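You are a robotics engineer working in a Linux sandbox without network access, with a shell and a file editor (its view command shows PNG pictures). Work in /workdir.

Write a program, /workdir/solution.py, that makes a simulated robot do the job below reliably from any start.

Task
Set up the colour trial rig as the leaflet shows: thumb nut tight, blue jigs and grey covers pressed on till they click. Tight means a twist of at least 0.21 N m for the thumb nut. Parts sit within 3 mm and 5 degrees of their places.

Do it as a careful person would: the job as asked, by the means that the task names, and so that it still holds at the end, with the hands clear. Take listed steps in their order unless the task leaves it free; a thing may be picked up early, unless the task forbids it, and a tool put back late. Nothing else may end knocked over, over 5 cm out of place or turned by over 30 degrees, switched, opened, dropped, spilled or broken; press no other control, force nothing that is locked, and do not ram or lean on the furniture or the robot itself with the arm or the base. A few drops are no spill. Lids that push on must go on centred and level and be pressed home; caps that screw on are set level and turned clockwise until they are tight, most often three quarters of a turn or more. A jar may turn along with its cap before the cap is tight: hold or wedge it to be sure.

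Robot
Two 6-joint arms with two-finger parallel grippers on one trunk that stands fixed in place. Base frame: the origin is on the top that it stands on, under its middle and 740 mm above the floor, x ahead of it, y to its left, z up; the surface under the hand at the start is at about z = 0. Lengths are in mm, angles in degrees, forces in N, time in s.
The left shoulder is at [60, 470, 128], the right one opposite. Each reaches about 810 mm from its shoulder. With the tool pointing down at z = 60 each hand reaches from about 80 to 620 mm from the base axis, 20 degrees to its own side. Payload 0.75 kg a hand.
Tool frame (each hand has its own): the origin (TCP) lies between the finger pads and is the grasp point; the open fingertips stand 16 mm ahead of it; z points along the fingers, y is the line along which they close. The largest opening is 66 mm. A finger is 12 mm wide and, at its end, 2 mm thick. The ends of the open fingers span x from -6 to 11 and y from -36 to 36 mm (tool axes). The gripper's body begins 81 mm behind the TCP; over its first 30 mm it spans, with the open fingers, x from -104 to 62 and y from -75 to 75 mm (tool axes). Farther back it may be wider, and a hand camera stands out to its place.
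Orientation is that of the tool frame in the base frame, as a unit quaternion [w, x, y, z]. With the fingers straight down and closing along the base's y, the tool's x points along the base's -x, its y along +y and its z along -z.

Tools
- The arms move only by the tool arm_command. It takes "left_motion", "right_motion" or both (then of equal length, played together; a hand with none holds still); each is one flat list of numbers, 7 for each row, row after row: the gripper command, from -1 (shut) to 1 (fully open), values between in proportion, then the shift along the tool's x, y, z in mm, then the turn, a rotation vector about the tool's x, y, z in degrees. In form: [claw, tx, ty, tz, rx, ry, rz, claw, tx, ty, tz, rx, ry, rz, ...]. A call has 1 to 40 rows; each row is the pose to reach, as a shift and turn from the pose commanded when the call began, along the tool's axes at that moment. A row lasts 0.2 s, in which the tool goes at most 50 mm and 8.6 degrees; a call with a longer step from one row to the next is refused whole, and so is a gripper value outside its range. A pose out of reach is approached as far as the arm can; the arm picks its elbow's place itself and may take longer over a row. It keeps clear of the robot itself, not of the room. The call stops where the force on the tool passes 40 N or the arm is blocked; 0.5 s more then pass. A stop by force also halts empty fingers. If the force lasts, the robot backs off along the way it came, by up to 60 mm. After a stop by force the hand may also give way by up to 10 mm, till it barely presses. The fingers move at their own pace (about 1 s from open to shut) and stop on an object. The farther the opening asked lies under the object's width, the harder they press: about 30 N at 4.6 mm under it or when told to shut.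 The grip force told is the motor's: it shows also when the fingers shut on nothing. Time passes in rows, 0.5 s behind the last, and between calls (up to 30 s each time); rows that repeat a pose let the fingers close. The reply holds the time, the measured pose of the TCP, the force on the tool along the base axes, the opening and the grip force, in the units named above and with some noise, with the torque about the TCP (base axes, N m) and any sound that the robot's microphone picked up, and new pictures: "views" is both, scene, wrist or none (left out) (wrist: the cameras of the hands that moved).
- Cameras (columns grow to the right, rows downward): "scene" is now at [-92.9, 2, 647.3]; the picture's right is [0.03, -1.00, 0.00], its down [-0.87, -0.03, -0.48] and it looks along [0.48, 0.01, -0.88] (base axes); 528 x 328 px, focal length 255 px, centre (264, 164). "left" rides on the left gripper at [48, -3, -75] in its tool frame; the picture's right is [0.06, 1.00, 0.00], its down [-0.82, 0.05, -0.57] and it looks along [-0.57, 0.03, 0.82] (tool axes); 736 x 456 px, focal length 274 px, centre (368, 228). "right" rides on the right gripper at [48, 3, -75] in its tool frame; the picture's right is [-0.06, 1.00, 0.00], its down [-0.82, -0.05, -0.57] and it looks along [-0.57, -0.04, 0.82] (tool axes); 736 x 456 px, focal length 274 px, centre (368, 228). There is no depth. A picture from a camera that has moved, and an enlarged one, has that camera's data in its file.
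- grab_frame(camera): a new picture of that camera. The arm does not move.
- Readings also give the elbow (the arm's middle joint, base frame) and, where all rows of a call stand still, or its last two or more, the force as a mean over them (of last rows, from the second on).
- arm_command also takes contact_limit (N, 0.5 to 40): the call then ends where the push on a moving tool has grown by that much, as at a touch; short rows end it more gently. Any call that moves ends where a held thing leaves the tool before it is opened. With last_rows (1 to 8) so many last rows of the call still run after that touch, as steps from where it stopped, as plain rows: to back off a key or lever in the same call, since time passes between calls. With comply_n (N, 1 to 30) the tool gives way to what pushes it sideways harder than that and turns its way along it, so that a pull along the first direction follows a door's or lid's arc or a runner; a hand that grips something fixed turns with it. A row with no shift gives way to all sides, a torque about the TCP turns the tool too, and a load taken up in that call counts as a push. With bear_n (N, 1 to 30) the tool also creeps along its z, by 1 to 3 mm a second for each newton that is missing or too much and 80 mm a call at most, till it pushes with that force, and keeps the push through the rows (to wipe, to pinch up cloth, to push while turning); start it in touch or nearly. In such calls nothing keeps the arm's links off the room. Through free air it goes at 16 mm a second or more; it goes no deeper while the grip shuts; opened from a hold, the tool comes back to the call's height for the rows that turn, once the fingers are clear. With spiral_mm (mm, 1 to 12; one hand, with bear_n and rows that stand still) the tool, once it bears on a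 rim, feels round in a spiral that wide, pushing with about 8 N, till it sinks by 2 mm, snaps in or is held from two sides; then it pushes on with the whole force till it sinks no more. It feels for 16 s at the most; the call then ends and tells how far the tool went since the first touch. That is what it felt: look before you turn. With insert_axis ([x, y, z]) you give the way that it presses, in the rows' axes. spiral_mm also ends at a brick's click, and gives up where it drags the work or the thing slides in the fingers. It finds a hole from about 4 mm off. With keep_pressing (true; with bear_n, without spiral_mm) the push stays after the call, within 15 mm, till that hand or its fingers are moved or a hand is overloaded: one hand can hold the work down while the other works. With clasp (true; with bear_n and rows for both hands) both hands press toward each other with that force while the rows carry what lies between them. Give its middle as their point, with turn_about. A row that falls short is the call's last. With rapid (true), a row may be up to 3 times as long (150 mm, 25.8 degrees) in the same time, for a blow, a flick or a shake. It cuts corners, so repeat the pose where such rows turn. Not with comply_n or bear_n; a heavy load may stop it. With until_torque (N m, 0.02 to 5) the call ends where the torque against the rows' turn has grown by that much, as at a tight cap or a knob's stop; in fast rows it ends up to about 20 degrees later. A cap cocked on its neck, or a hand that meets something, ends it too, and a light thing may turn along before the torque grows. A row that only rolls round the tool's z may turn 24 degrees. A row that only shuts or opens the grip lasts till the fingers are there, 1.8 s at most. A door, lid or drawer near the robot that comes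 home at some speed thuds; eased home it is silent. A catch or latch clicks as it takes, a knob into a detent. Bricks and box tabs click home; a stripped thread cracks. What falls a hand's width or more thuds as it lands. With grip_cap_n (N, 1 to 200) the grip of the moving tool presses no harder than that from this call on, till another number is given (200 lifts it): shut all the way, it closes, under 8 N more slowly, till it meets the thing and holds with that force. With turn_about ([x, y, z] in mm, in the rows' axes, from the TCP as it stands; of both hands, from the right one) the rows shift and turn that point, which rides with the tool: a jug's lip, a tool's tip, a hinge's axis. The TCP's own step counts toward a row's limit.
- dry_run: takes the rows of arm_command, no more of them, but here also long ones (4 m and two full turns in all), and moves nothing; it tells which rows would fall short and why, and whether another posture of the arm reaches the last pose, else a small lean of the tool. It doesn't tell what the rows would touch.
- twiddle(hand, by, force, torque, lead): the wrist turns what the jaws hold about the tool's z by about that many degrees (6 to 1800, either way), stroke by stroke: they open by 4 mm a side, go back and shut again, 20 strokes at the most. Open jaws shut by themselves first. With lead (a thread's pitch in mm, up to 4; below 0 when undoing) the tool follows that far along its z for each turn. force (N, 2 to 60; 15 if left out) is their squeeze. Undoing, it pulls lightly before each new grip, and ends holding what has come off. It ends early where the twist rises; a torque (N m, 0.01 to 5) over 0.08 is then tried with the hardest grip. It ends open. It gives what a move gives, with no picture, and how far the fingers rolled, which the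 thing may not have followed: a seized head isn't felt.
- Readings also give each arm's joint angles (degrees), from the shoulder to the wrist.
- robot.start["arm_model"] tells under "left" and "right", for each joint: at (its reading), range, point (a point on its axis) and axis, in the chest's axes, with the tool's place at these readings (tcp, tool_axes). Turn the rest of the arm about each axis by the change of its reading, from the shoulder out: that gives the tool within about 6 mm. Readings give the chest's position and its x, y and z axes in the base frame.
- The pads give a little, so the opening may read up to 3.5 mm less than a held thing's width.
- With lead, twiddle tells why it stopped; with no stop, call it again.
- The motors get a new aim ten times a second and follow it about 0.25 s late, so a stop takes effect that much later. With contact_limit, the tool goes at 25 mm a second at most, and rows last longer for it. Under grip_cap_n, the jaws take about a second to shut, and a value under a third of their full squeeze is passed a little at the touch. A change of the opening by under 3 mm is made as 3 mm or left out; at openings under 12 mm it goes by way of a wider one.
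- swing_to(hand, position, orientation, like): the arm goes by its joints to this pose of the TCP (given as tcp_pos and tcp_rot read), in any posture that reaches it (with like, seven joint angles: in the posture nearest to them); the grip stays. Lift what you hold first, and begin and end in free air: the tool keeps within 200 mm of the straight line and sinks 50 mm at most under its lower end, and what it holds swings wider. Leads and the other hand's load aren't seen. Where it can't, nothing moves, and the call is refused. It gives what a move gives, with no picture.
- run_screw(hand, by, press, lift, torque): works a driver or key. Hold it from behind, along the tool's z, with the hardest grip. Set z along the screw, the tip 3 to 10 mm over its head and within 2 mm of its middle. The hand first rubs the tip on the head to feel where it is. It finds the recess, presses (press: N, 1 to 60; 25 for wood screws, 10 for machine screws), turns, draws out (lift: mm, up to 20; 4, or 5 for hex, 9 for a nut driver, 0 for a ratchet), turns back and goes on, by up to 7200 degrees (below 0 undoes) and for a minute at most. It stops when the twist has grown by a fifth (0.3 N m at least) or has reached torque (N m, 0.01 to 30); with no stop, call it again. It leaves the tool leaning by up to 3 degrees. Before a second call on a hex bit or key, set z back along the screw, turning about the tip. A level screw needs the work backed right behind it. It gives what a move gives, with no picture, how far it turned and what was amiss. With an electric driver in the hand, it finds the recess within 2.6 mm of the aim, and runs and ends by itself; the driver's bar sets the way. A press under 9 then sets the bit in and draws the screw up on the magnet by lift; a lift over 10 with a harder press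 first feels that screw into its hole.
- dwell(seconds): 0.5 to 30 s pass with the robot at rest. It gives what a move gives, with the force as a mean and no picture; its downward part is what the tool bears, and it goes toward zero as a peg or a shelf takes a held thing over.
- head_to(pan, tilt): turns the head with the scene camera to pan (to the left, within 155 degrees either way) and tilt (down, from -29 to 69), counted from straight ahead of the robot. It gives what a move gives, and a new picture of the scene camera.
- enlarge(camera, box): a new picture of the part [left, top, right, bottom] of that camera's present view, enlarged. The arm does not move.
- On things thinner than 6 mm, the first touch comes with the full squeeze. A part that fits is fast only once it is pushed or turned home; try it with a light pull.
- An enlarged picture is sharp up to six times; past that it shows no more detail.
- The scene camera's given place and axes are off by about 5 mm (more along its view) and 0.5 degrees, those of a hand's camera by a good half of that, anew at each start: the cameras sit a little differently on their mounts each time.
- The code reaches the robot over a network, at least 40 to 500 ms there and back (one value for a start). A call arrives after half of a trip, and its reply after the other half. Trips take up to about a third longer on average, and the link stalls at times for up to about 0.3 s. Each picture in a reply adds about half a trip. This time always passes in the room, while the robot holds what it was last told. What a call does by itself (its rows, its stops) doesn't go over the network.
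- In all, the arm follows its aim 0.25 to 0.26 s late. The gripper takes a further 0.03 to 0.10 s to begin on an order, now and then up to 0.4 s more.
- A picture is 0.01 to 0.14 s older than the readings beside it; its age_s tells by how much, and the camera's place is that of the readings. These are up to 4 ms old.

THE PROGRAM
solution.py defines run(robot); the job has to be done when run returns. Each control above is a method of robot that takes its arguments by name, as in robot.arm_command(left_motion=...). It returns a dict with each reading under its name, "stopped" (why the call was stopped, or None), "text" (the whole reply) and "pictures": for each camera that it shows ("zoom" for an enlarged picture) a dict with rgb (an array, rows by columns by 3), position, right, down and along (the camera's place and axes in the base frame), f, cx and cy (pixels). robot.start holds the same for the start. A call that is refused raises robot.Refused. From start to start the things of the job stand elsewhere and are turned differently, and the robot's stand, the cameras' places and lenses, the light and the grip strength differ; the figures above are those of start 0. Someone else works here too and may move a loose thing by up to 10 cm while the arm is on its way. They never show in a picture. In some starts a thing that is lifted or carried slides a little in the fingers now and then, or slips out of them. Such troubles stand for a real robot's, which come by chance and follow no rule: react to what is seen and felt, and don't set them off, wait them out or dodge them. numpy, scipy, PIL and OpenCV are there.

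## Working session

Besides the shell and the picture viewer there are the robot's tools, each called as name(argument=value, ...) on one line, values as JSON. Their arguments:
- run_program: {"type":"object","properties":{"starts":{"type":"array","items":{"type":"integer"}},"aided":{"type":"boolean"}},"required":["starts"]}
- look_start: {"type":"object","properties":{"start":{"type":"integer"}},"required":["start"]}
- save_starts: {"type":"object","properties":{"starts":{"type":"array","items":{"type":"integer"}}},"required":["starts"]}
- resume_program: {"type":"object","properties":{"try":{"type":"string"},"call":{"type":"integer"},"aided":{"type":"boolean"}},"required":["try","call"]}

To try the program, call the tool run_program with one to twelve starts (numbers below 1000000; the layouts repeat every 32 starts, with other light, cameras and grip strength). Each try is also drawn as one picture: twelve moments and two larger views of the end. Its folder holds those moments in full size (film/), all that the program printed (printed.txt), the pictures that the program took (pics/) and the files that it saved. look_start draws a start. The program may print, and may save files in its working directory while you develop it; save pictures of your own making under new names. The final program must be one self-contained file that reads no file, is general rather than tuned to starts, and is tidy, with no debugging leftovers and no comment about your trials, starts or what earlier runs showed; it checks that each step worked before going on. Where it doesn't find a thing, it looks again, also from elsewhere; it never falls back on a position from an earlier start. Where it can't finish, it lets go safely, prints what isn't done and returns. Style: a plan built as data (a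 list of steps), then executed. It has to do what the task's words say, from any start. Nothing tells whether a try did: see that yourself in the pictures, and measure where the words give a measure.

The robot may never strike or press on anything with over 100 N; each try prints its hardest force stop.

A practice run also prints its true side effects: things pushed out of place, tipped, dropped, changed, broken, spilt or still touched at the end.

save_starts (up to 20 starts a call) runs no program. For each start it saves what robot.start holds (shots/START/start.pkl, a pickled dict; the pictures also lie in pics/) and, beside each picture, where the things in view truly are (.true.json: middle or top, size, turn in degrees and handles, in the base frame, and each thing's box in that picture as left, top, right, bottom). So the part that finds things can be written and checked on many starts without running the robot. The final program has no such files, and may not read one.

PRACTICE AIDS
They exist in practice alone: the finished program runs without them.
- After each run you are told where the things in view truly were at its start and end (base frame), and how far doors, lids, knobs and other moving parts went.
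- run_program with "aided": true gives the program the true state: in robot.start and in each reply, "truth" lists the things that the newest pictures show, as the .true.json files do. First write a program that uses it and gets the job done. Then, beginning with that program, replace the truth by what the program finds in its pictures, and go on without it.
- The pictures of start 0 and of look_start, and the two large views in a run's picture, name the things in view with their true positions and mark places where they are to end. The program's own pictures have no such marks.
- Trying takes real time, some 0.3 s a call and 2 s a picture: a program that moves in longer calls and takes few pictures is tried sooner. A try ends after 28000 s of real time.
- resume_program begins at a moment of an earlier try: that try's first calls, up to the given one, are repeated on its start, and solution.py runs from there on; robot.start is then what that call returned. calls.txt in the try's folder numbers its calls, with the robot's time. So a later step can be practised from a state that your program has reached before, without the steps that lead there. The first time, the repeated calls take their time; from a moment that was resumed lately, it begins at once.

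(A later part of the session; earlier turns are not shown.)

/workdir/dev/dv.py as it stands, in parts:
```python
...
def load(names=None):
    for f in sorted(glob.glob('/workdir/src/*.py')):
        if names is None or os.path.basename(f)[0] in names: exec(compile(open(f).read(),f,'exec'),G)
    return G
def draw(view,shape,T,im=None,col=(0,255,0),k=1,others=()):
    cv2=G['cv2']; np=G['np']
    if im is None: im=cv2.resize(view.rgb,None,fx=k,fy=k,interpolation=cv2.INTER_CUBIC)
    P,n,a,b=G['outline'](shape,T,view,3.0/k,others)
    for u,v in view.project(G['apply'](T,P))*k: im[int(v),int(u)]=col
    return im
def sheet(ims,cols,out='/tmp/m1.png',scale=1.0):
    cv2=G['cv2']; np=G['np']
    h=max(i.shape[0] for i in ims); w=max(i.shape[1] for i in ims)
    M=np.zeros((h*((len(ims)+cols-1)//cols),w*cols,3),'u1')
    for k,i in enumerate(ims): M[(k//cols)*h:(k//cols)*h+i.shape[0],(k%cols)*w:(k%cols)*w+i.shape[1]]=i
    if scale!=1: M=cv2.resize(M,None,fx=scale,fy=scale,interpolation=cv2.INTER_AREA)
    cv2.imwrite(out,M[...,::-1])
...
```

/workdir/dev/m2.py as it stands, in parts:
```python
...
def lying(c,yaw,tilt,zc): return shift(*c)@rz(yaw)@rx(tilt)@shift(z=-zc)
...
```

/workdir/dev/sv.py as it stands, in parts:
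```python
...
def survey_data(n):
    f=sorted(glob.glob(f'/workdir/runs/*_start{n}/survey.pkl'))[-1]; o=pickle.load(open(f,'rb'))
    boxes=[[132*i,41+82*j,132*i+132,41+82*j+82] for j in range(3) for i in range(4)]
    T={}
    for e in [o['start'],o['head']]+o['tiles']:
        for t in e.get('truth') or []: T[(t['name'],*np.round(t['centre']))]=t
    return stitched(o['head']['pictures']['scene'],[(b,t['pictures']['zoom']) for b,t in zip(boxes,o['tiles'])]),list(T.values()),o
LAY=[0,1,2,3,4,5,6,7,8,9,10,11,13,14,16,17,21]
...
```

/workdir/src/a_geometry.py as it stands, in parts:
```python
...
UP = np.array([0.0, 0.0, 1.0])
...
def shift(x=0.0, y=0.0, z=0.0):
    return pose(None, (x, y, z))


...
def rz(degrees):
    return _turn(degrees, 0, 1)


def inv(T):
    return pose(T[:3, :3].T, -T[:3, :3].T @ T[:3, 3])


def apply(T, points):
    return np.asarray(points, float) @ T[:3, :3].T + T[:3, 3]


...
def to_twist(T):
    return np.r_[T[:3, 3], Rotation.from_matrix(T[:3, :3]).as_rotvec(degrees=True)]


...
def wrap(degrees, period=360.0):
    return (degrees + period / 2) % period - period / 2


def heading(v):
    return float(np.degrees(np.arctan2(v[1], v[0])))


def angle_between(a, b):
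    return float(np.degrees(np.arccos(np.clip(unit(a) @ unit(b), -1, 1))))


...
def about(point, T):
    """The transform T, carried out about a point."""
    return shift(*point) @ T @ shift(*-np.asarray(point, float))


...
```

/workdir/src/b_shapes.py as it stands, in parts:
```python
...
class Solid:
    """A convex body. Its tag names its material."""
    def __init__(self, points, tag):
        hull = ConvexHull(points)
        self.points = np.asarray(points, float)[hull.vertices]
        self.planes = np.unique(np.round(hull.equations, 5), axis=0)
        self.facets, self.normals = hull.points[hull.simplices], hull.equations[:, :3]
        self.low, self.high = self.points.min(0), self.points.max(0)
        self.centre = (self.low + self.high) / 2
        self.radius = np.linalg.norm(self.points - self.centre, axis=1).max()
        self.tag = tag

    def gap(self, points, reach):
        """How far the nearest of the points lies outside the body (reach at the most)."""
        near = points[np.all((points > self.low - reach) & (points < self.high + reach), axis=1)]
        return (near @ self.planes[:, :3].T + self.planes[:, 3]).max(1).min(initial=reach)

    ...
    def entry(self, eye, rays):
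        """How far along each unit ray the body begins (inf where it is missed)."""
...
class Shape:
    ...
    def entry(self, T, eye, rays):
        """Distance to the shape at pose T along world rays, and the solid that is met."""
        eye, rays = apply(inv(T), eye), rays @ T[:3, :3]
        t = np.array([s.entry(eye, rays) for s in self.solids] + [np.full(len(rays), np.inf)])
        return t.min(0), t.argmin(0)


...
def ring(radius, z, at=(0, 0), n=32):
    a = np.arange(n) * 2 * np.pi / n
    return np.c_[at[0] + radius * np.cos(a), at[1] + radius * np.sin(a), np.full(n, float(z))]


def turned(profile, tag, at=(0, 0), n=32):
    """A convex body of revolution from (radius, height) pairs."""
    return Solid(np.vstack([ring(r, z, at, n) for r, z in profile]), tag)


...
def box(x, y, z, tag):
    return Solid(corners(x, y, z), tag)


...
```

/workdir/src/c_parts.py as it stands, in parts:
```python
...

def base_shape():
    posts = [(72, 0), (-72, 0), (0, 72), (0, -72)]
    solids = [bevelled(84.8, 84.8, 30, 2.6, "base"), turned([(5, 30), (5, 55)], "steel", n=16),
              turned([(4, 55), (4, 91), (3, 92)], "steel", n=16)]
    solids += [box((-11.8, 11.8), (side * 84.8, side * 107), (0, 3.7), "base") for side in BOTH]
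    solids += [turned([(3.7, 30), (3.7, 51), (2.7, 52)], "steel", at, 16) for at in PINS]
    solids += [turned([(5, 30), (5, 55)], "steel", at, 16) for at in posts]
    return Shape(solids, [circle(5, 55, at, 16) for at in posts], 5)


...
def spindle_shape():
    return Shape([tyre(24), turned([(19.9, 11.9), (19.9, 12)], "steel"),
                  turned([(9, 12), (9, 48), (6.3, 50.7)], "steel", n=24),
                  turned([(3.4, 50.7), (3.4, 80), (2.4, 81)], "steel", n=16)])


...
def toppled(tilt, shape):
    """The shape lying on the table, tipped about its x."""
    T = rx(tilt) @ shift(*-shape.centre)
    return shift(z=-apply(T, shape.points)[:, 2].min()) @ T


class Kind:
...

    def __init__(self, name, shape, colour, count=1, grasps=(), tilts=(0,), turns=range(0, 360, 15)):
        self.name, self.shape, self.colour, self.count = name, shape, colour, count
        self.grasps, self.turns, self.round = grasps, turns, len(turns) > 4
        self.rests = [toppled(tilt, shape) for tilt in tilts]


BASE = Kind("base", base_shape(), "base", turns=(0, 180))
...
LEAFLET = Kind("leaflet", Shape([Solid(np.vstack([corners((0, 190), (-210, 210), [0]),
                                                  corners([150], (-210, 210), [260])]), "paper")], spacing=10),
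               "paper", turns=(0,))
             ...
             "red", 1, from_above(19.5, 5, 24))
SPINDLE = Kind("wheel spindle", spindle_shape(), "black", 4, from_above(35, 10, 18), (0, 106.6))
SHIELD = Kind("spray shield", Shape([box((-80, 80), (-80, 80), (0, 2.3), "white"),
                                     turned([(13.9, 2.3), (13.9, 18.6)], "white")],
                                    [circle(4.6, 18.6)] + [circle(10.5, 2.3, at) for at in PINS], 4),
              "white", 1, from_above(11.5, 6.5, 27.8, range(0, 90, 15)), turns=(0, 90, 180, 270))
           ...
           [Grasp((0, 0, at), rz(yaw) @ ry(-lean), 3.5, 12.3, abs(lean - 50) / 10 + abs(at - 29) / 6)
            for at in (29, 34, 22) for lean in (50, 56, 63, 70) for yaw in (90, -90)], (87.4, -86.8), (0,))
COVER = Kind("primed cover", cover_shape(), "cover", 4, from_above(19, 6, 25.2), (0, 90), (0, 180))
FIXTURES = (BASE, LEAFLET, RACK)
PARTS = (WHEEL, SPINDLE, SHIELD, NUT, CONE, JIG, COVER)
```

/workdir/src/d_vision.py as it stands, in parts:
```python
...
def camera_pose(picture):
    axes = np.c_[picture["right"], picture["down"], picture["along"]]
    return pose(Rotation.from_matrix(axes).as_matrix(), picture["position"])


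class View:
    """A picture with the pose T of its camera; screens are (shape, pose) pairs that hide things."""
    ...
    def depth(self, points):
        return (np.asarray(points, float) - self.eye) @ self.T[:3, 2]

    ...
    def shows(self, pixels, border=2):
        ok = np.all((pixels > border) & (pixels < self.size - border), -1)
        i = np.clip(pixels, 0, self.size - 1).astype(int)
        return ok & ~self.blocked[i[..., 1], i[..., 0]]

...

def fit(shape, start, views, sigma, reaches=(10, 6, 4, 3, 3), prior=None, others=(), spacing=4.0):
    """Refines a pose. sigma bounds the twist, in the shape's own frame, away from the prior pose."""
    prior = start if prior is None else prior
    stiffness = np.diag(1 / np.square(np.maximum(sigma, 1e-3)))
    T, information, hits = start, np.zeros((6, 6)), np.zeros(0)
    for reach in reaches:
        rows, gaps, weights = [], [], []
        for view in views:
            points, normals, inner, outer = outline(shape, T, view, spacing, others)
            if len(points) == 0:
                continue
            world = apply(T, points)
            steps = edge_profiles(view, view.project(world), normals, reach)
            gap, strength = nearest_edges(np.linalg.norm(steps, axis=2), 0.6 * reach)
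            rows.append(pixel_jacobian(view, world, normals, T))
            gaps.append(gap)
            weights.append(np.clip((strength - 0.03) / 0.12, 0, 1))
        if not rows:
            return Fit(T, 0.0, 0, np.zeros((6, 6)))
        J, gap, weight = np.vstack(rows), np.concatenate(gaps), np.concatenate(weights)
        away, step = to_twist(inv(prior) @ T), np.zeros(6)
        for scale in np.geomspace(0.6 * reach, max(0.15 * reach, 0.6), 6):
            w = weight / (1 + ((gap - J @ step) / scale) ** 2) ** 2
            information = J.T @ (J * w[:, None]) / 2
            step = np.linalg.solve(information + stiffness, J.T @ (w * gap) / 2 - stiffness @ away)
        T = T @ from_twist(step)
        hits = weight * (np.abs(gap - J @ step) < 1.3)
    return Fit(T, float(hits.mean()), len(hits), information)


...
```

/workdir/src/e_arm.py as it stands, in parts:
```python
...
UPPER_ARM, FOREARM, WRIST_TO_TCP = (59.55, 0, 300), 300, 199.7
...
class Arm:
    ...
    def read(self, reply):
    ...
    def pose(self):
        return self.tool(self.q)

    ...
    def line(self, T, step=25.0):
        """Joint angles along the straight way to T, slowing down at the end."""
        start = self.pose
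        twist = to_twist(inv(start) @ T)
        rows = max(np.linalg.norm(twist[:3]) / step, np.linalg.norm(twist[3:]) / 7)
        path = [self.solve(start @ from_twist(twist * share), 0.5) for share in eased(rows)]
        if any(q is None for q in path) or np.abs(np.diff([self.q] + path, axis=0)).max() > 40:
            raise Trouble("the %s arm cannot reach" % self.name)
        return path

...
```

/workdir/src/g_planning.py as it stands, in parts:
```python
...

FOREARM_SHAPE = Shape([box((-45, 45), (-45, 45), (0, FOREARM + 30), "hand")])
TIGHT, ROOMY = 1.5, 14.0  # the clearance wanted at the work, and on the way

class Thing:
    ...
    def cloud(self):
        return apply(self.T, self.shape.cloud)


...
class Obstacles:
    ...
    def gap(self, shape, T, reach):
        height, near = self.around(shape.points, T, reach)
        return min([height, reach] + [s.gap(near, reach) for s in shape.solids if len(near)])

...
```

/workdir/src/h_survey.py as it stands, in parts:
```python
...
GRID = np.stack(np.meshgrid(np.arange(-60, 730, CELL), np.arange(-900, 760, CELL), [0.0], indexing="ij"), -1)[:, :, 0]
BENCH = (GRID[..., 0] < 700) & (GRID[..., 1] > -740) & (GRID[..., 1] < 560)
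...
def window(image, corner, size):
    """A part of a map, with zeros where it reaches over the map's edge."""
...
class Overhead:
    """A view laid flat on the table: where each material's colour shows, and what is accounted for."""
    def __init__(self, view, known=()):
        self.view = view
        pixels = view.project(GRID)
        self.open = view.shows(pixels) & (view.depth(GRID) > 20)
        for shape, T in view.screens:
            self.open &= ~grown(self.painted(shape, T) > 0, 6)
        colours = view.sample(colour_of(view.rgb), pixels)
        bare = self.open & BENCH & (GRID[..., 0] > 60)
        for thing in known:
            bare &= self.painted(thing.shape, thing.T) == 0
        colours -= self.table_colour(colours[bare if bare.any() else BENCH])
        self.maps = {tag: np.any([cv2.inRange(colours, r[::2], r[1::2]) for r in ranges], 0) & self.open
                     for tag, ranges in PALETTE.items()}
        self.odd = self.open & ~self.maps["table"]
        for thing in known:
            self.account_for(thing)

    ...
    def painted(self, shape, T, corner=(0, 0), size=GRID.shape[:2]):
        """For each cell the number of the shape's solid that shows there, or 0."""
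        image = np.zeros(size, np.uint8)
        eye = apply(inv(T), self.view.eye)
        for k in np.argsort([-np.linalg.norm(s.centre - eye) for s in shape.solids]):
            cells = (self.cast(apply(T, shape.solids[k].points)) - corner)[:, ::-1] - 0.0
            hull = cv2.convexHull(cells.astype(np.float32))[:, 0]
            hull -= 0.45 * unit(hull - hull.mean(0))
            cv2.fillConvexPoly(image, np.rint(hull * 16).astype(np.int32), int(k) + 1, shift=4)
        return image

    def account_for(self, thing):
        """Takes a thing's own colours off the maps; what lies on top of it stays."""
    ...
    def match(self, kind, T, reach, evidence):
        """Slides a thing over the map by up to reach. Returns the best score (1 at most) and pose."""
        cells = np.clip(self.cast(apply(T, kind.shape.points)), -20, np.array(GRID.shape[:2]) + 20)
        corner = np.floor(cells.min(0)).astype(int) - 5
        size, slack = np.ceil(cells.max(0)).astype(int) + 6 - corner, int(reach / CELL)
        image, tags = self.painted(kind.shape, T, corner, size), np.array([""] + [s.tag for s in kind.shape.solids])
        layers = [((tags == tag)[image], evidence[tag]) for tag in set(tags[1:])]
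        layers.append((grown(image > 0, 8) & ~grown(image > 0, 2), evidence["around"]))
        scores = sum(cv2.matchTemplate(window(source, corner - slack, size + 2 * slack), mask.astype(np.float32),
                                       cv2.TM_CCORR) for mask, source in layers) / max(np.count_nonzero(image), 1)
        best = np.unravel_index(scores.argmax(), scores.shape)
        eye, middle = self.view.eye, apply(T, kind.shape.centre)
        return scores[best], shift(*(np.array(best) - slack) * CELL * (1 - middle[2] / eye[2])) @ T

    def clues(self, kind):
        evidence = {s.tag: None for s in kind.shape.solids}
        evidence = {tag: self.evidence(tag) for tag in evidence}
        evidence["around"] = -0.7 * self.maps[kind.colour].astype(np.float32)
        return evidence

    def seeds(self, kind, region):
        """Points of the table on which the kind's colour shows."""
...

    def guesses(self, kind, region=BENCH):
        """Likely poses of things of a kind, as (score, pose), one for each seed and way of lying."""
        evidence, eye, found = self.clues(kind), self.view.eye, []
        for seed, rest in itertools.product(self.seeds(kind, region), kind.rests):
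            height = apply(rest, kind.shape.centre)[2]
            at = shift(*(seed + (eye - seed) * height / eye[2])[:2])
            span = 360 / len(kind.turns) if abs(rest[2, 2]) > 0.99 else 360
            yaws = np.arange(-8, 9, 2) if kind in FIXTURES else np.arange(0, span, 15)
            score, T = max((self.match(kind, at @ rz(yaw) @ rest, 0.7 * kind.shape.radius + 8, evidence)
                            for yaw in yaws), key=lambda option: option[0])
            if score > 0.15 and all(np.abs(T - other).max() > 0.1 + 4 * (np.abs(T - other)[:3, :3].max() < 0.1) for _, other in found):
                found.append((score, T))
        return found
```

View /tmp/m1.png

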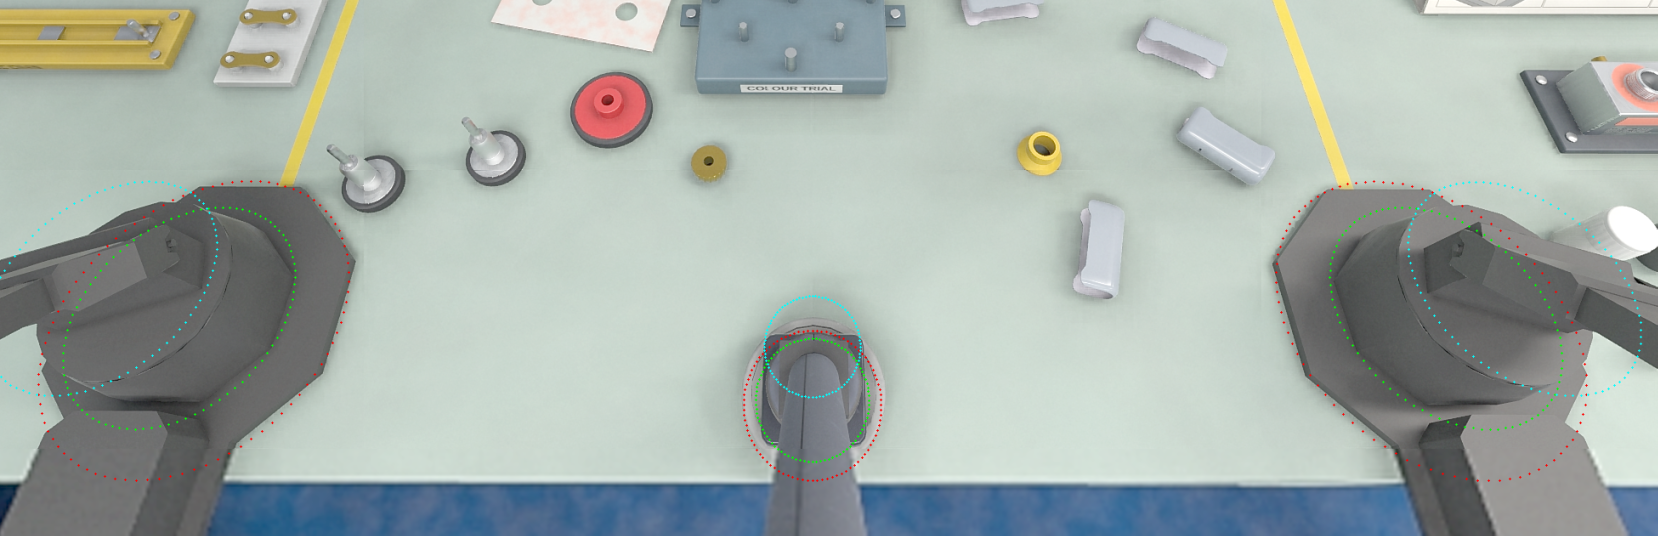

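```bash
cd /workdir && python3 - <<'E'
p='src/d_vision.py'; s=open(p).read()
s=s.replace('''    """Refines a pose. sigma bounds the twist, in the shape's own frame, away from the prior pose."""
    prior = start if prior is None else prior
    stiffness = np.diag(1 / np.square(np.maximum(sigma, 1e-3)))
''','''    """Refines a pose. sigma bounds the shift and turn of the shape's middle (base axes) away from the start."""
    to_base = np.kron(np.eye(2), start[:3, :3])
    to_base[:3, 3:] = start[:3, :3] @ np.radians(np.cross(np.eye(3), shape.centre)).T
    stiffness = to_base.T @ np.diag(1 / np.square(sigma)) @ to_base + np.diag([0] * 5 + [1e4 * shape.round])
''').replace("reaches=(10, 6, 4, 3, 3), prior=None, others=()","reaches=(10, 6, 4, 3, 3), others=()").replace("to_twist(inv(prior) @ T)","to_twist(inv(start) @ T)")
open(p,'w').write(s)
p='src/b_shapes.py'; s=open(p).read()
s=s.replace('''        self.radius = np.linalg.norm(self.points - self.centre, axis=1).max()

    @functools''','''        self.radius = np.linalg.norm(self.points - self.centre, axis=1).max()
        self.round = np.hypot(*self.points[:, :2].T).max() < 1.001 * np.abs(self.points[:, :2]).max(0).min()

    def gap(self, points, reach):
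        return min(s.gap(points, reach) for s in self.solids) if len(points) else reach

    @functools''')
open(p,'w').write(s)
p='src/c_parts.py'; s=open(p).read()
s=s.replace('''def base_shape():''','''LIMB = Shape([box((-45, 45), (-45, 45), (0, 330), "hand")])


def trunk_shape():
    """The head's pole and the stands of the arms."""
    solids = [turned([(52, 0), (52, 20), (44, 60)], "hand"),
              Solid(np.vstack([ring(24, 60), ring(24, 520, (-110, 0))]), "hand")]
    for y in (470, -470):
        solids += [turned([(r, 0), (r, top)], "hand", (60, y)) for r, top in ((112, 12), (77, 80), (52, 170))]
        solids.append(box((-130, 0), (y - 50, y + 50), (0, 80), "hand"))
    return Shape(solids, spacing=9)


TRUNK = trunk_shape()


def base_shape():''')
s=s.replace('''        self.grasps, self.turns, self.round = grasps, turns, len(turns) > 4''','''        self.grasps, self.turns = grasps, turns''')
s=s.replace('spindle_shape(), "black"','spindle_shape(), "steel"')
open(p,'w').write(s)
p='src/g_planning.py'; s=open(p).read()
s=s.replace('''FOREARM_SHAPE = Shape([box((-45, 45), (-45, 45), (0, FOREARM + 30), "hand")])\n''','').replace('FOREARM_SHAPE','LIMB')
s=s.replace("return min([height, reach] + [s.gap(near, reach) for s in shape.solids if len(near)])","return min(height, shape.gap(near, reach))")
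open(p,'w').write(s)
p='src/h_survey.py'; s=open(p).read()
i=s.index('    def guesses(')
s=s[:i]+'''    def guesses(self, kind, region, rests):
        """Likely poses of things of a kind, as (score, pose), one for each seed and way of lying."""
        evidence, eye, found = self.clues(kind), self.view.eye, []
        for seed, rest in itertools.product(self.seeds(kind, region), rests):
            at = shift(*(seed + (eye - seed) * apply(rest, kind.shape.centre)[2] / eye[2])[:2])
            span = 360 / len(kind.turns) if abs(rest[2, 2]) > 0.99 else 360
            yaws = np.arange(-10, 11, 2.5) if kind in FIXTURES else np.arange(0, span, 15)
            score, T = max((self.match(kind, at @ rz(yaw) @ rest, 0.7 * kind.shape.radius + 8, evidence)
                            for yaw in yaws), key=lambda option: option[0])
            if score > 0.2 and not any(np.all(np.abs(to_twist(inv(T) @ other)) < 4) for _, other in found):
                found.append((score, T))
        return found


FLAT, LOOSE = (5, 5, 0.4, 0.4, 0.4, 8), (6, 6, 5, 7, 7, 8)


def lifted(shape, T, eye, supports):
    """The pose drawn toward the eye till the shape no longer sinks into the things under it."""
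    middle = apply(T, shape.centre)
    for height in range(0, 90, 3):
        there = shift(*(eye - middle) * height / (eye[2] - middle[2])) @ T
        points = apply(there, shape.cloud[::4])
        if all(other.gap(apply(inv(place), points), 0) > -3.6 for other, place in supports):
            return there
    return T


def fitted(kind, T, view, others, reach):
    """Fits a guess to the picture's edges: as it would lie on the table, or else leaning on other things."""
    reaches = (reach, int(0.7 * reach), 5, 4, 3, 3)
    middle = apply(T, kind.shape.centre)
    near = [(s, P) for s, P in others if np.linalg.norm(apply(P, s.centre) - middle) < s.radius + kind.shape.radius + 60]
    best = fit(kind.shape, T, [view], FLAT, reaches, near)
    if kind in FIXTURES or not any(s.gap(apply(inv(P) @ T, kind.shape.cloud), 9) < 8 for s, P in near):
        return best
    start = lifted(kind.shape, T, view.eye, near)
    for _ in range(2):
        leaning = fit(kind.shape, start, [view], LOOSE, reaches, near)
        start = leaning.T
    return leaning if leaning.support > best.support + 0.04 else best


def find(flat, wanted, known, region=BENCH, upset=()):
    """Finds up to wanted[kind] things beside the known ones. Only kinds in upset may lie in unusual ways."""
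    view, found = flat.view, []
    queue = [[0.5 + score / 2, None, kind, T] for kind in wanted if wanted[kind]
             for score, T in flat.guesses(kind, region, kind.rests if kind in upset else kind.usual)]
    while queue:
        queue.sort(key=lambda entry: entry[0])
        merit, rated, kind, T = queue.pop()
        if merit < 0.5:
            break
        if sum(t.kind is kind for t in found) == wanted[kind]:
            continue
        if rated == len(found):
            found.append(Thing(kind, T))
            found[-1].merit = merit
            flat.account_for(found[-1])
            continue
        evidence = flat.clues(kind)
        if rated is None and flat.match(kind, T, 2, evidence)[0] < 0.2:
            continue
        others = [(t.shape, t.T) for t in known + found if t.kind is not LEAFLET]
        if rated is None:
            reach = int(np.clip(7 * view.f / np.linalg.norm(T[:3, 3] - view.eye), 7, 16))
            result = fitted(kind, T, view, others, reach)
            T, support = result.T, result.support
        else:
            support = fit(kind.shape, T, [view], FLAT, (3,), others).support
        score = flat.match(kind, T, 0, evidence)[0]
        if score > 0.2:
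            unusual = min(angle_between(T[2, :3], rest[2, :3]) for rest in kind.usual) > 40
            queue.append([(score + support) / 2 - 0.03 * unusual, len(found), kind, T])
    return found
'''
s=s.replace('''        evidence = {s.tag: None for s in kind.shape.solids}
        evidence = {tag: self.evidence(tag) for tag in evidence}
''','''        evidence = {tag: self.evidence(tag) for tag in {s.tag for s in kind.shape.solids}}
''').replace("[:, ::-1] - 0.0","[:, ::-1]")
s=s.replace("/ max(np.count_nonzero(image), 1)","/ area").replace('''        scores = sum(''','''        area = max(np.count_nonzero(image * window(self.inside, corner, size)), 1)
        scores = sum(''').replace('''        self.open = view.shows(pixels) & (view.depth(GRID) > 20)''','''        self.inside = np.ones(GRID.shape[:2], bool)
        self.open = view.shows(pixels) & (view.depth(GRID) > 20)''')
open(p,'w').write(s)
p='src/c_parts.py'; s=open(p).read()
s=s.replace('''tilts=(0,), turns=range(0, 360, 15)):''','''tilts=(0,), turns=range(0, 360, 15), usual=(0,)):''').replace('''for tilt in tilts]
''','''for tilt in tilts]
        self.usual = [toppled(tilt, shape) for tilt in usual]
''').replace("(87.4, -86.8), (0,))","(87.4, -86.8), (0,), (87.4, -86.8))").replace("(0, 90), (0, 180))","(0, 90), (0, 180), (90,))")
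open(p,'w').write(s)
E
cat > dev/det.py <<'E'
import sys; sys.path.insert(0,'/workdir/dev')
from sv import *; st0=stitched; globals().update(load('abcdegh')); import sv; sv.stitched=st0
np.set_printoptions(precision=2,suppress=True,linewidth=190)
KINDS={k.name:k for k in list(globals().values()) if isinstance(k,Kind)}
ims=[]; RES={}
for n in list(map(int,sys.argv[1:])) or LAY:
    p,TT,o=survey_data(n); v=View(p,camera_pose(p)); v.screens=[(TRUNK,np.eye(4))]; t0=time.time(); O=Overhead(v)
    F=find(O,{k:1 for k in FIXTURES},[]); F+=find(O,{k:k.count for k in PARTS},F,upset=PARTS if os.environ.get('UP') else ())
    RES[n]=[(t.kind.name,t.T) for t in F]
    s='%d %.0fs n=%d '%(n,time.time()-t0,len(F))
    for k in FIXTURES+PARTS: s+=k.name.split()[-1][:4]+' '+','.join('%.0f'%(100*t.merit) for t in F if t.kind is k)+' '
    print(s); E=[]
    for e in TT:
        c=[t for t in F if t.kind.name==e['name']]
        if not c: print('   MISSING',e['name'],e['centre']); continue
        t=min(c,key=lambda t:np.linalg.norm(t.middle-e['centre'])); d=t.middle-e['centre']; E.append(d)
        dy=0 if t.shape.round else wrap(heading(t.T[:3,0])-e['yaw'],90 if t.kind is SHIELD else 360)
        if np.linalg.norm(d)>11 or abs(dy)>5: print('   off',e['name'],e['centre'],d.round(0),'yaw %.0f'%dy,'tilt',e['tilt'],'%.0f'%angle_between(t.T[:3,2],UP))
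    im=v.rgb.copy()
    for t in F: draw(v,t.shape,t.T,im)
    ims.append(im[300:1100,400:1750])
pickle.dump(RES,open('/workdir/dev/layouts%d.pkl'%len(RES),'wb'))
sheet(ims[:2],1,'/tmp/m1.png',1)
E
python3 dev/det.py 14 2
```

```text
14 8s n=21 base 75 leaf  rack 59 whee 96 spin 83,81,78,78 shie 93 nut 77 cone 99,98,94,92 jig 90,92,82,68 cove 85,80,80,69 
   off trial jig [217.0, -588.0, 8.0] [-4. 10.  1.] yaw -5 tilt 87 87
   off trial jig [373.0, -249.0, 49.0] [  8.   1. -11.] yaw 0 tilt 103 102
2 8s n=21 base 73 leaf  rack 67 whee 89 spin 76,75,73,69 shie 79 nut 72 cone 98,97,94,93 jig 95,91,89,87 cove 83,81,74,74 
```

View /tmp/m1.png

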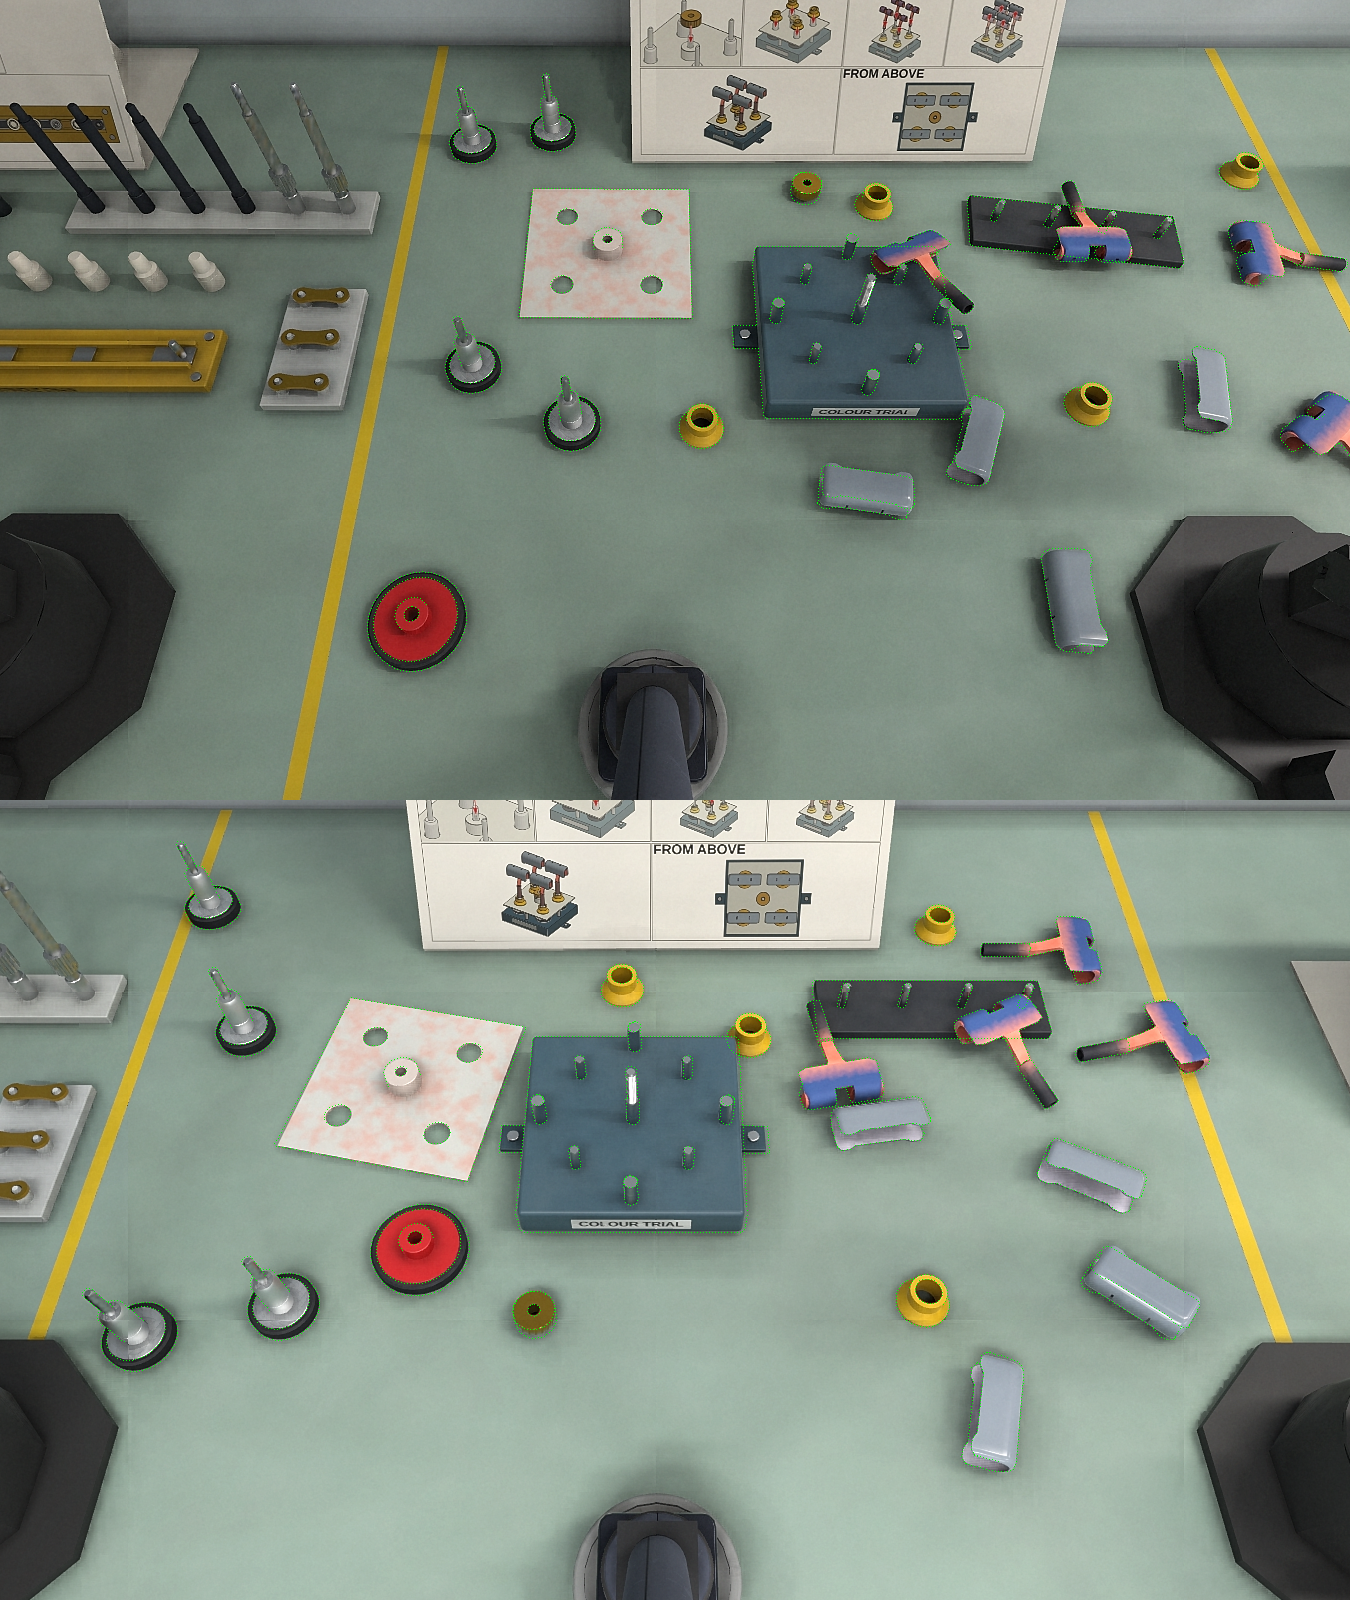

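```bash
cd /workdir && cat > dev/d2.py <<'E'
import sys; sys.path.insert(0,'/workdir/dev')
from sv import *; st0=stitched; globals().update(load('abcdegh')); import sv; sv.stitched=st0
np.set_printoptions(precision=2,suppress=True,linewidth=190)
ims=[]
for n in (2,14,10,0):
    p,TT,o=survey_data(n); v=View(p,camera_pose(p)); v.screens=[(TRUNK,np.eye(4))]; O=Overhead(v)
    g=O.guesses(LEAFLET,BENCH,LEAFLET.rests); F=fitted(LEAFLET,g[0][1],v,[],12); print([(s,T[:2,3]) for s,T in g],F.support,F.T[:3,3])
    im=draw(v,LEAFLET.shape,F.T,col=(255,0,0)); ims.append(im[0:500,600:1550])
    m=np.dstack([O.maps['paper'],O.maps['table'],O.odd]).astype('u1')*255; ims.append(np.ascontiguousarray(m[::-1,::-1][:,100:700]))
sheet(ims,2,'/tmp/m1.png',0.6)
E
python3 dev/d2.py
```

```text
[(np.float64(0.41171709488768166), array([511.45,   3.2 ]))] 0.2905554175376892 [516.81  -2.21   0.05]
[(np.float64(0.3955130592781946), array([ 525.81, -179.26]))] 0.30825093388557434 [ 523.73 -174.18   -0.64]
[(np.float64(0.39528673976114453), array([528.96, -88.03]))] 0.48734623193740845 [529.59 -92.8   -1.06]
[(np.float64(0.4222321541356255), array([511.31,  22.43]))] 0.33075079321861267 [511.41  17.41  -0.54]
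```

View /tmp/m1.png

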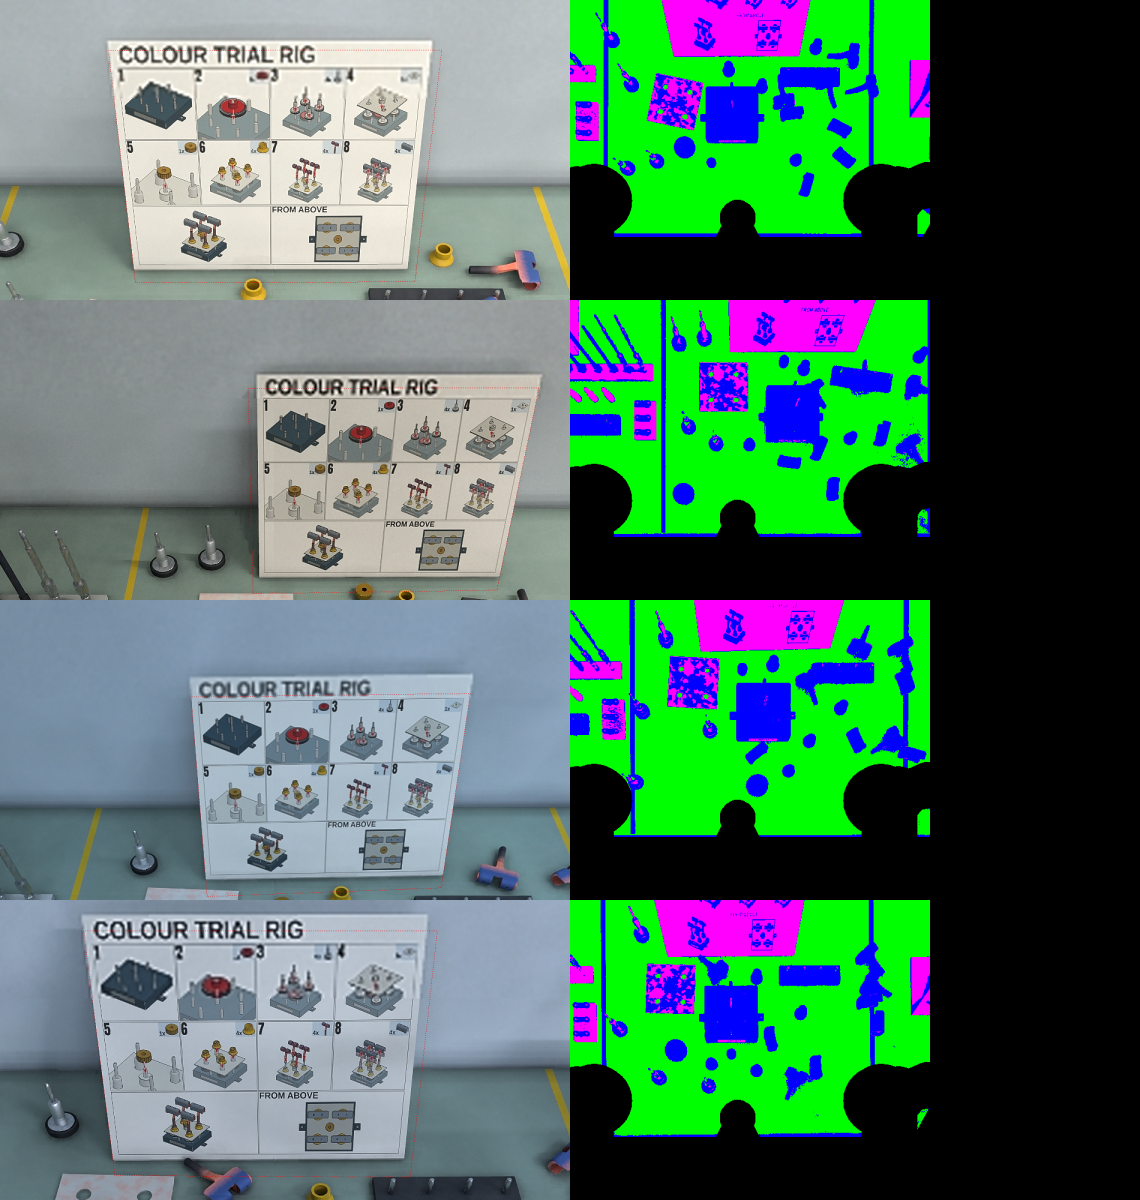

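```bash
cd /workdir && python3 - <<'E'
p='src/h_survey.py'; s=open(p).read()
s=s.replace('''            if score > 0.2 and not any(''','''            for _ in range(4 if kind in FIXTURES else 1):
                score, T = max((self.match(kind, about(T[:3, 3], rz(yaw)) @ T, kind.shape.radius / 6, evidence)
                                for yaw in np.array([0, -1, 1]) * (yaws[1] - yaws[0] if len(yaws) > 1 else 0) / 3),
                               key=lambda option: option[0])
            if score > 0.2 and not any(''')
open(p,'w').write(s)
E
python3 dev/det.py
```

```text
0 8s n=22 base 86 leaf 85 rack 88 whee 96 spin 87,85,83,82 shie 93 nut 75 cone 97,97,94,91 jig 93,92,89,89 cove 85,85,83,82 
1 7s n=22 base 80 leaf 77 rack 70 whee 95 spin 87,83,83,80 shie 93 nut 79 cone 98,97,96,93 jig 93,91,90,87 cove 92,93,87,71 
   off wheel spindle [642.0, 338.0, 41.0] [12. -1. -0.] yaw 0 tilt 0 0
2 7s n=22 base 75 leaf 88 rack 67 whee 89 spin 76,75,73,69 shie 79 nut 72 cone 98,97,94,93 jig 95,91,89,86 cove 83,81,74,74 
3 10s n=22 base 88 leaf 71 rack 63 whee 95 spin 81,80,79,79 shie 92 nut 78 cone 98,96,96,90 jig 91,89,84,82 cove 92,90,88,82 
   off trial jig [475.0, -147.0, 18.0] [11. -8. -9.] yaw 0 tilt 86 87
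4 6s n=22 base 85 leaf 66 rack 81 whee 94 spin 85,85,81,80 shie 93 nut 78 cone 100,99,96,93 jig 97,92,92,90 cove 94,93,88,82 
   off drip cone [169.0, -232.0, 10.0] [-9. -7.  0.] yaw 0 tilt 0 0
   off primed cover [232.0, -453.0, 12.0] [ -8. -10.   1.] yaw 0 tilt 90 90
   off trial jig [518.0, -166.0, 13.0] [-12.  -5.   4.] yaw 1 tilt 82 82
   off trial jig [210.0, -126.0, 8.0] [-9. -7.  1.] yaw 1 tilt 87 87
5 6s n=22 base 84 leaf 69 rack 86 whee 90 spin 86,83,84,80 shie 93 nut 77 cone 98,96,94,90 jig 94,94,91,85 cove 86,86,80,71 
6 9s n=22 base 85 leaf 76 rack 65 whee 95 spin 85,84,80,79 shie 94 nut 78 cone 99,99,98,94 jig 96,95,91,90 cove 88,89,88,84 
7 7s n=22 base 70 leaf 72 rack 70 whee 93 spin 78,78,78,76 shie 69 nut 74 cone 95,93,92,90 jig 91,91,86,74 cove 79,77,76,75 
   off spray shield [438.0, 245.0, 10.0] [ -4. -12.  -1.] yaw -0 tilt 0 1
   off wheel spindle [308.0, 338.0, 41.0] [ -2. -12.  -1.] yaw 0 tilt 0 0
   off wheel spindle [207.0, 410.0, 41.0] [  0. -12.  -1.] yaw 0 tilt 0 0
   off wheel spindle [632.0, 358.0, 41.0] [ -8. -15.  -1.] yaw 0 tilt 0 0
   off trial jig [462.0, 180.0, 13.0] [ -3. -11.  -4.] yaw 1 tilt 90 87
8 7s n=22 base 73 leaf 84 rack 77 whee 94 spin 84,83,78,78 shie 94 nut 73 cone 97,96,96,93 jig 93,91,87,74 cove 93,84,83,82 
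9 8s n=22 base 84 leaf 77 rack 72 whee 90 spin 86,84,83,82 shie 90 nut 75 cone 98,94,93,90 jig 90,89,88,87 cove 93,92,90,66 
   off wheel spindle [638.0, 317.0, 41.0] [11.  2. -0.] yaw 0 tilt 0 0
10 7s n=22 base 78 leaf 72 rack 70 whee 93 spin 80,79,79,77 shie 90 nut 78 cone 99,99,98,94 jig 94,95,89,82 cove 97,93,90,89 
   off trial jig [522.0, -539.0, 8.0] [ 10. -10.   1.] yaw -0 tilt 87 87
   off trial jig [575.0, -402.0, 8.0] [ 9. -8.  1.] yaw 0 tilt 87 87
11 8s n=22 base 85 leaf 70 rack 88 whee 96 spin 84,83,82,79 shie 93 nut 75 cone 99,98,98,92 jig 94,93,93,92 cove 89,87,86,84 
13 7s n=22 base 81 leaf 88 rack 90 whee 95 spin 88,83,82,80 shie 88 nut 73 cone 98,98,94,91 jig 95,94,92,88 cove 87,80,79,73 
   off primed cover [182.0, -65.0, 12.0] [-2. -1.  1.] yaw 178 tilt 90 90
14 7s n=22 base 75 leaf 92 rack 59 whee 96 spin 83,82,78,78 shie 93 nut 77 cone 99,98,94,92 jig 90,92,86,82 cove 85,80,80,69 
   off trial jig [373.0, -249.0, 49.0] [  8.   1. -11.] yaw 0 tilt 103 102
16 7s n=22 base 74 leaf 69 rack 72 whee 79 spin 84,78,77,73 shie 82 nut 77 cone 100,99,97,96 jig 94,93,92,91 cove 90,71,69,67 
   off drive wheel [170.0, 236.0, 12.0] [14.  8.  0.] yaw 0 tilt 0 0
   off spray shield [387.0, 205.0, 10.0] [20.  6. -0.] yaw -1 tilt 0 1
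   off wheel spindle [115.0, 103.0, 41.0] [12.  6. -0.] yaw 0 tilt 0 0
   off drip cone [454.0, -37.0, 10.0] [19.  2.  0.] yaw 0 tilt 0 0
   off wheel spindle [203.0, 371.0, 41.0] [17. 12. -0.] yaw 0 tilt 0 0
   off drip cone [435.0, -141.0, 10.0] [18.  0.  0.] yaw 0 tilt 0 0
   off wheel spindle [391.0, 347.0, 41.0] [22. 12. -0.] yaw 0 tilt 0 0
   off drip cone [360.0, -140.0, 10.0] [15.  1.  0.] yaw 0 tilt 0 0
   off wheel spindle [534.0, 302.0, 41.0] [26. 10. -0.] yaw 0 tilt 0 0
   off thumb nut [212.0, 102.0, 8.0] [15.  6. -0.] yaw 0 tilt 0 0
   off trial jig [358.0, -306.0, 12.0] [11. -0.  5.] yaw 1 tilt 83 84
   off primed cover [56.0, -285.0, 12.0] [10. -0.  1.] yaw 180 tilt 90 90
   off primed cover [151.0, -149.0, 12.0] [13. -0.  1.] yaw 180 tilt 90 90
   off trial jig [306.0, -200.0, 8.0] [13.  0.  1.] yaw -1 tilt 87 87
17 6s n=22 base 84 leaf 88 rack 89 whee 94 spin 82,79,75,74 shie 92 nut 77 cone 98,98,97,95 jig 91,91,90,91 cove 87,83,80,65 
   off primed cover [138.0, -100.0, 12.0] [2. 4. 1.] yaw 180 tilt 90 90
21 7s n=22 base 89 leaf 89 rack 85 whee 95 spin 84,82,81,78 shie 94 nut 78 cone 97,98,95,94 jig 96,95,92,92 cove 81,81,76,64 
   off primed cover [89.0, -297.0, 12.0] [3. 4. 1.] yaw 180 tilt 90 90
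```

```bash
cd /workdir && cat > dev/d3.py <<'E'
import sys; sys.path.insert(0,'/workdir/dev')
from sv import *; st0=stitched; globals().update(load('abcdegh')); import sv; sv.stitched=st0
np.set_printoptions(precision=2,suppress=True,linewidth=190)
for n in list(map(int,sys.argv[1:])) or LAY:
    p,TT,o=survey_data(n); v=View(p,camera_pose(p)); v.screens=[(TRUNK,np.eye(4))]; t0=time.time(); O=Overhead(v)
    F=find(O,{k:1 for k in FIXTURES},[]); F+=find(O,{k:k.count+1 for k in PARTS},F,upset=PARTS)
    s='%d %.0fs n=%d '%(n,time.time()-t0,len(F))
    for k in PARTS:
        for i,t in enumerate([t for t in F if t.kind is k]):
            odd=min(angle_between(t.T[2,:3],r[2,:3]) for r in k.usual)>40
            if i>=k.count or odd: s+=' %s%s %.2f %s t%.0f;'%('EXTRA ' if i>=k.count else '',k.name.split()[-1],t.merit,t.middle[:2].round(),angle_between(t.T[:3,2],UP))
    print(s)
E
python3 dev/d3.py 0 1 2 3 4 5 6 7 > /tmp/a.txt & python3 dev/d3.py 8 9 10 11 13 14 16 17 21; wait; cat /tmp/a.txt
```

```text
8 15s n=24  EXTRA nut 0.53 [316. 553.] t90; EXTRA cone 0.64 [283. 511.] t108;
9 16s n=23  EXTRA shield 0.54 [ 421. -758.] t0; cover 0.75 [  99. -316.] t0;
10 15s n=24  EXTRA nut 0.52 [322. 503.] t90; EXTRA cone 0.64 [287. 527.] t108;
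11 15s n=23  EXTRA shield 0.51 [ 447. -765.] t0;
13 19s n=23  EXTRA nut 0.52 [313. 558.] t90;
14 19s n=24  EXTRA nut 0.54 [318. 463.] t90; EXTRA cone 0.58 [285. 399.] t108; cover 0.69 [ 183. -169.] t0;
16 13s n=22  cover 0.76 [ 164. -149.] t0; cover 0.74 [  52. -198.] t0;
17 17s n=23  EXTRA shield 0.52 [ 371. -762.] t0;
21 19s n=23  nut 0.82 [308.  37.] t90; EXTRA cone 0.64 [284. 522.] t108;
0 18s n=23  EXTRA shield 0.54 [ 428. -743.] t0;
1 14s n=23  EXTRA shield 0.52 [ 420. -763.] t0; cover 0.73 [ 124. -140.] t0;
2 14s n=23  EXTRA shield 0.52 [ 418. -767.] t0; cover 0.82 [ 294. -332.] t0;
3 18s n=23  EXTRA shield 0.52 [ 450. -769.] t0;
4 17s n=23  EXTRA shield 0.52 [ 415. -784.] t0; nut 0.79 [ 343. -120.] t90; cover 0.84 [ 340. -201.] t0;
5 16s n=23  EXTRA shield 0.52 [ 409. -788.] t0;
6 14s n=24  EXTRA nut 0.53 [322. 502.] t90; EXTRA cone 0.65 [287. 524.] t108;
7 16s n=23  EXTRA shield 0.50 [ 445. -760.] t0; cover 0.83 [ 380. -173.] t0;
```

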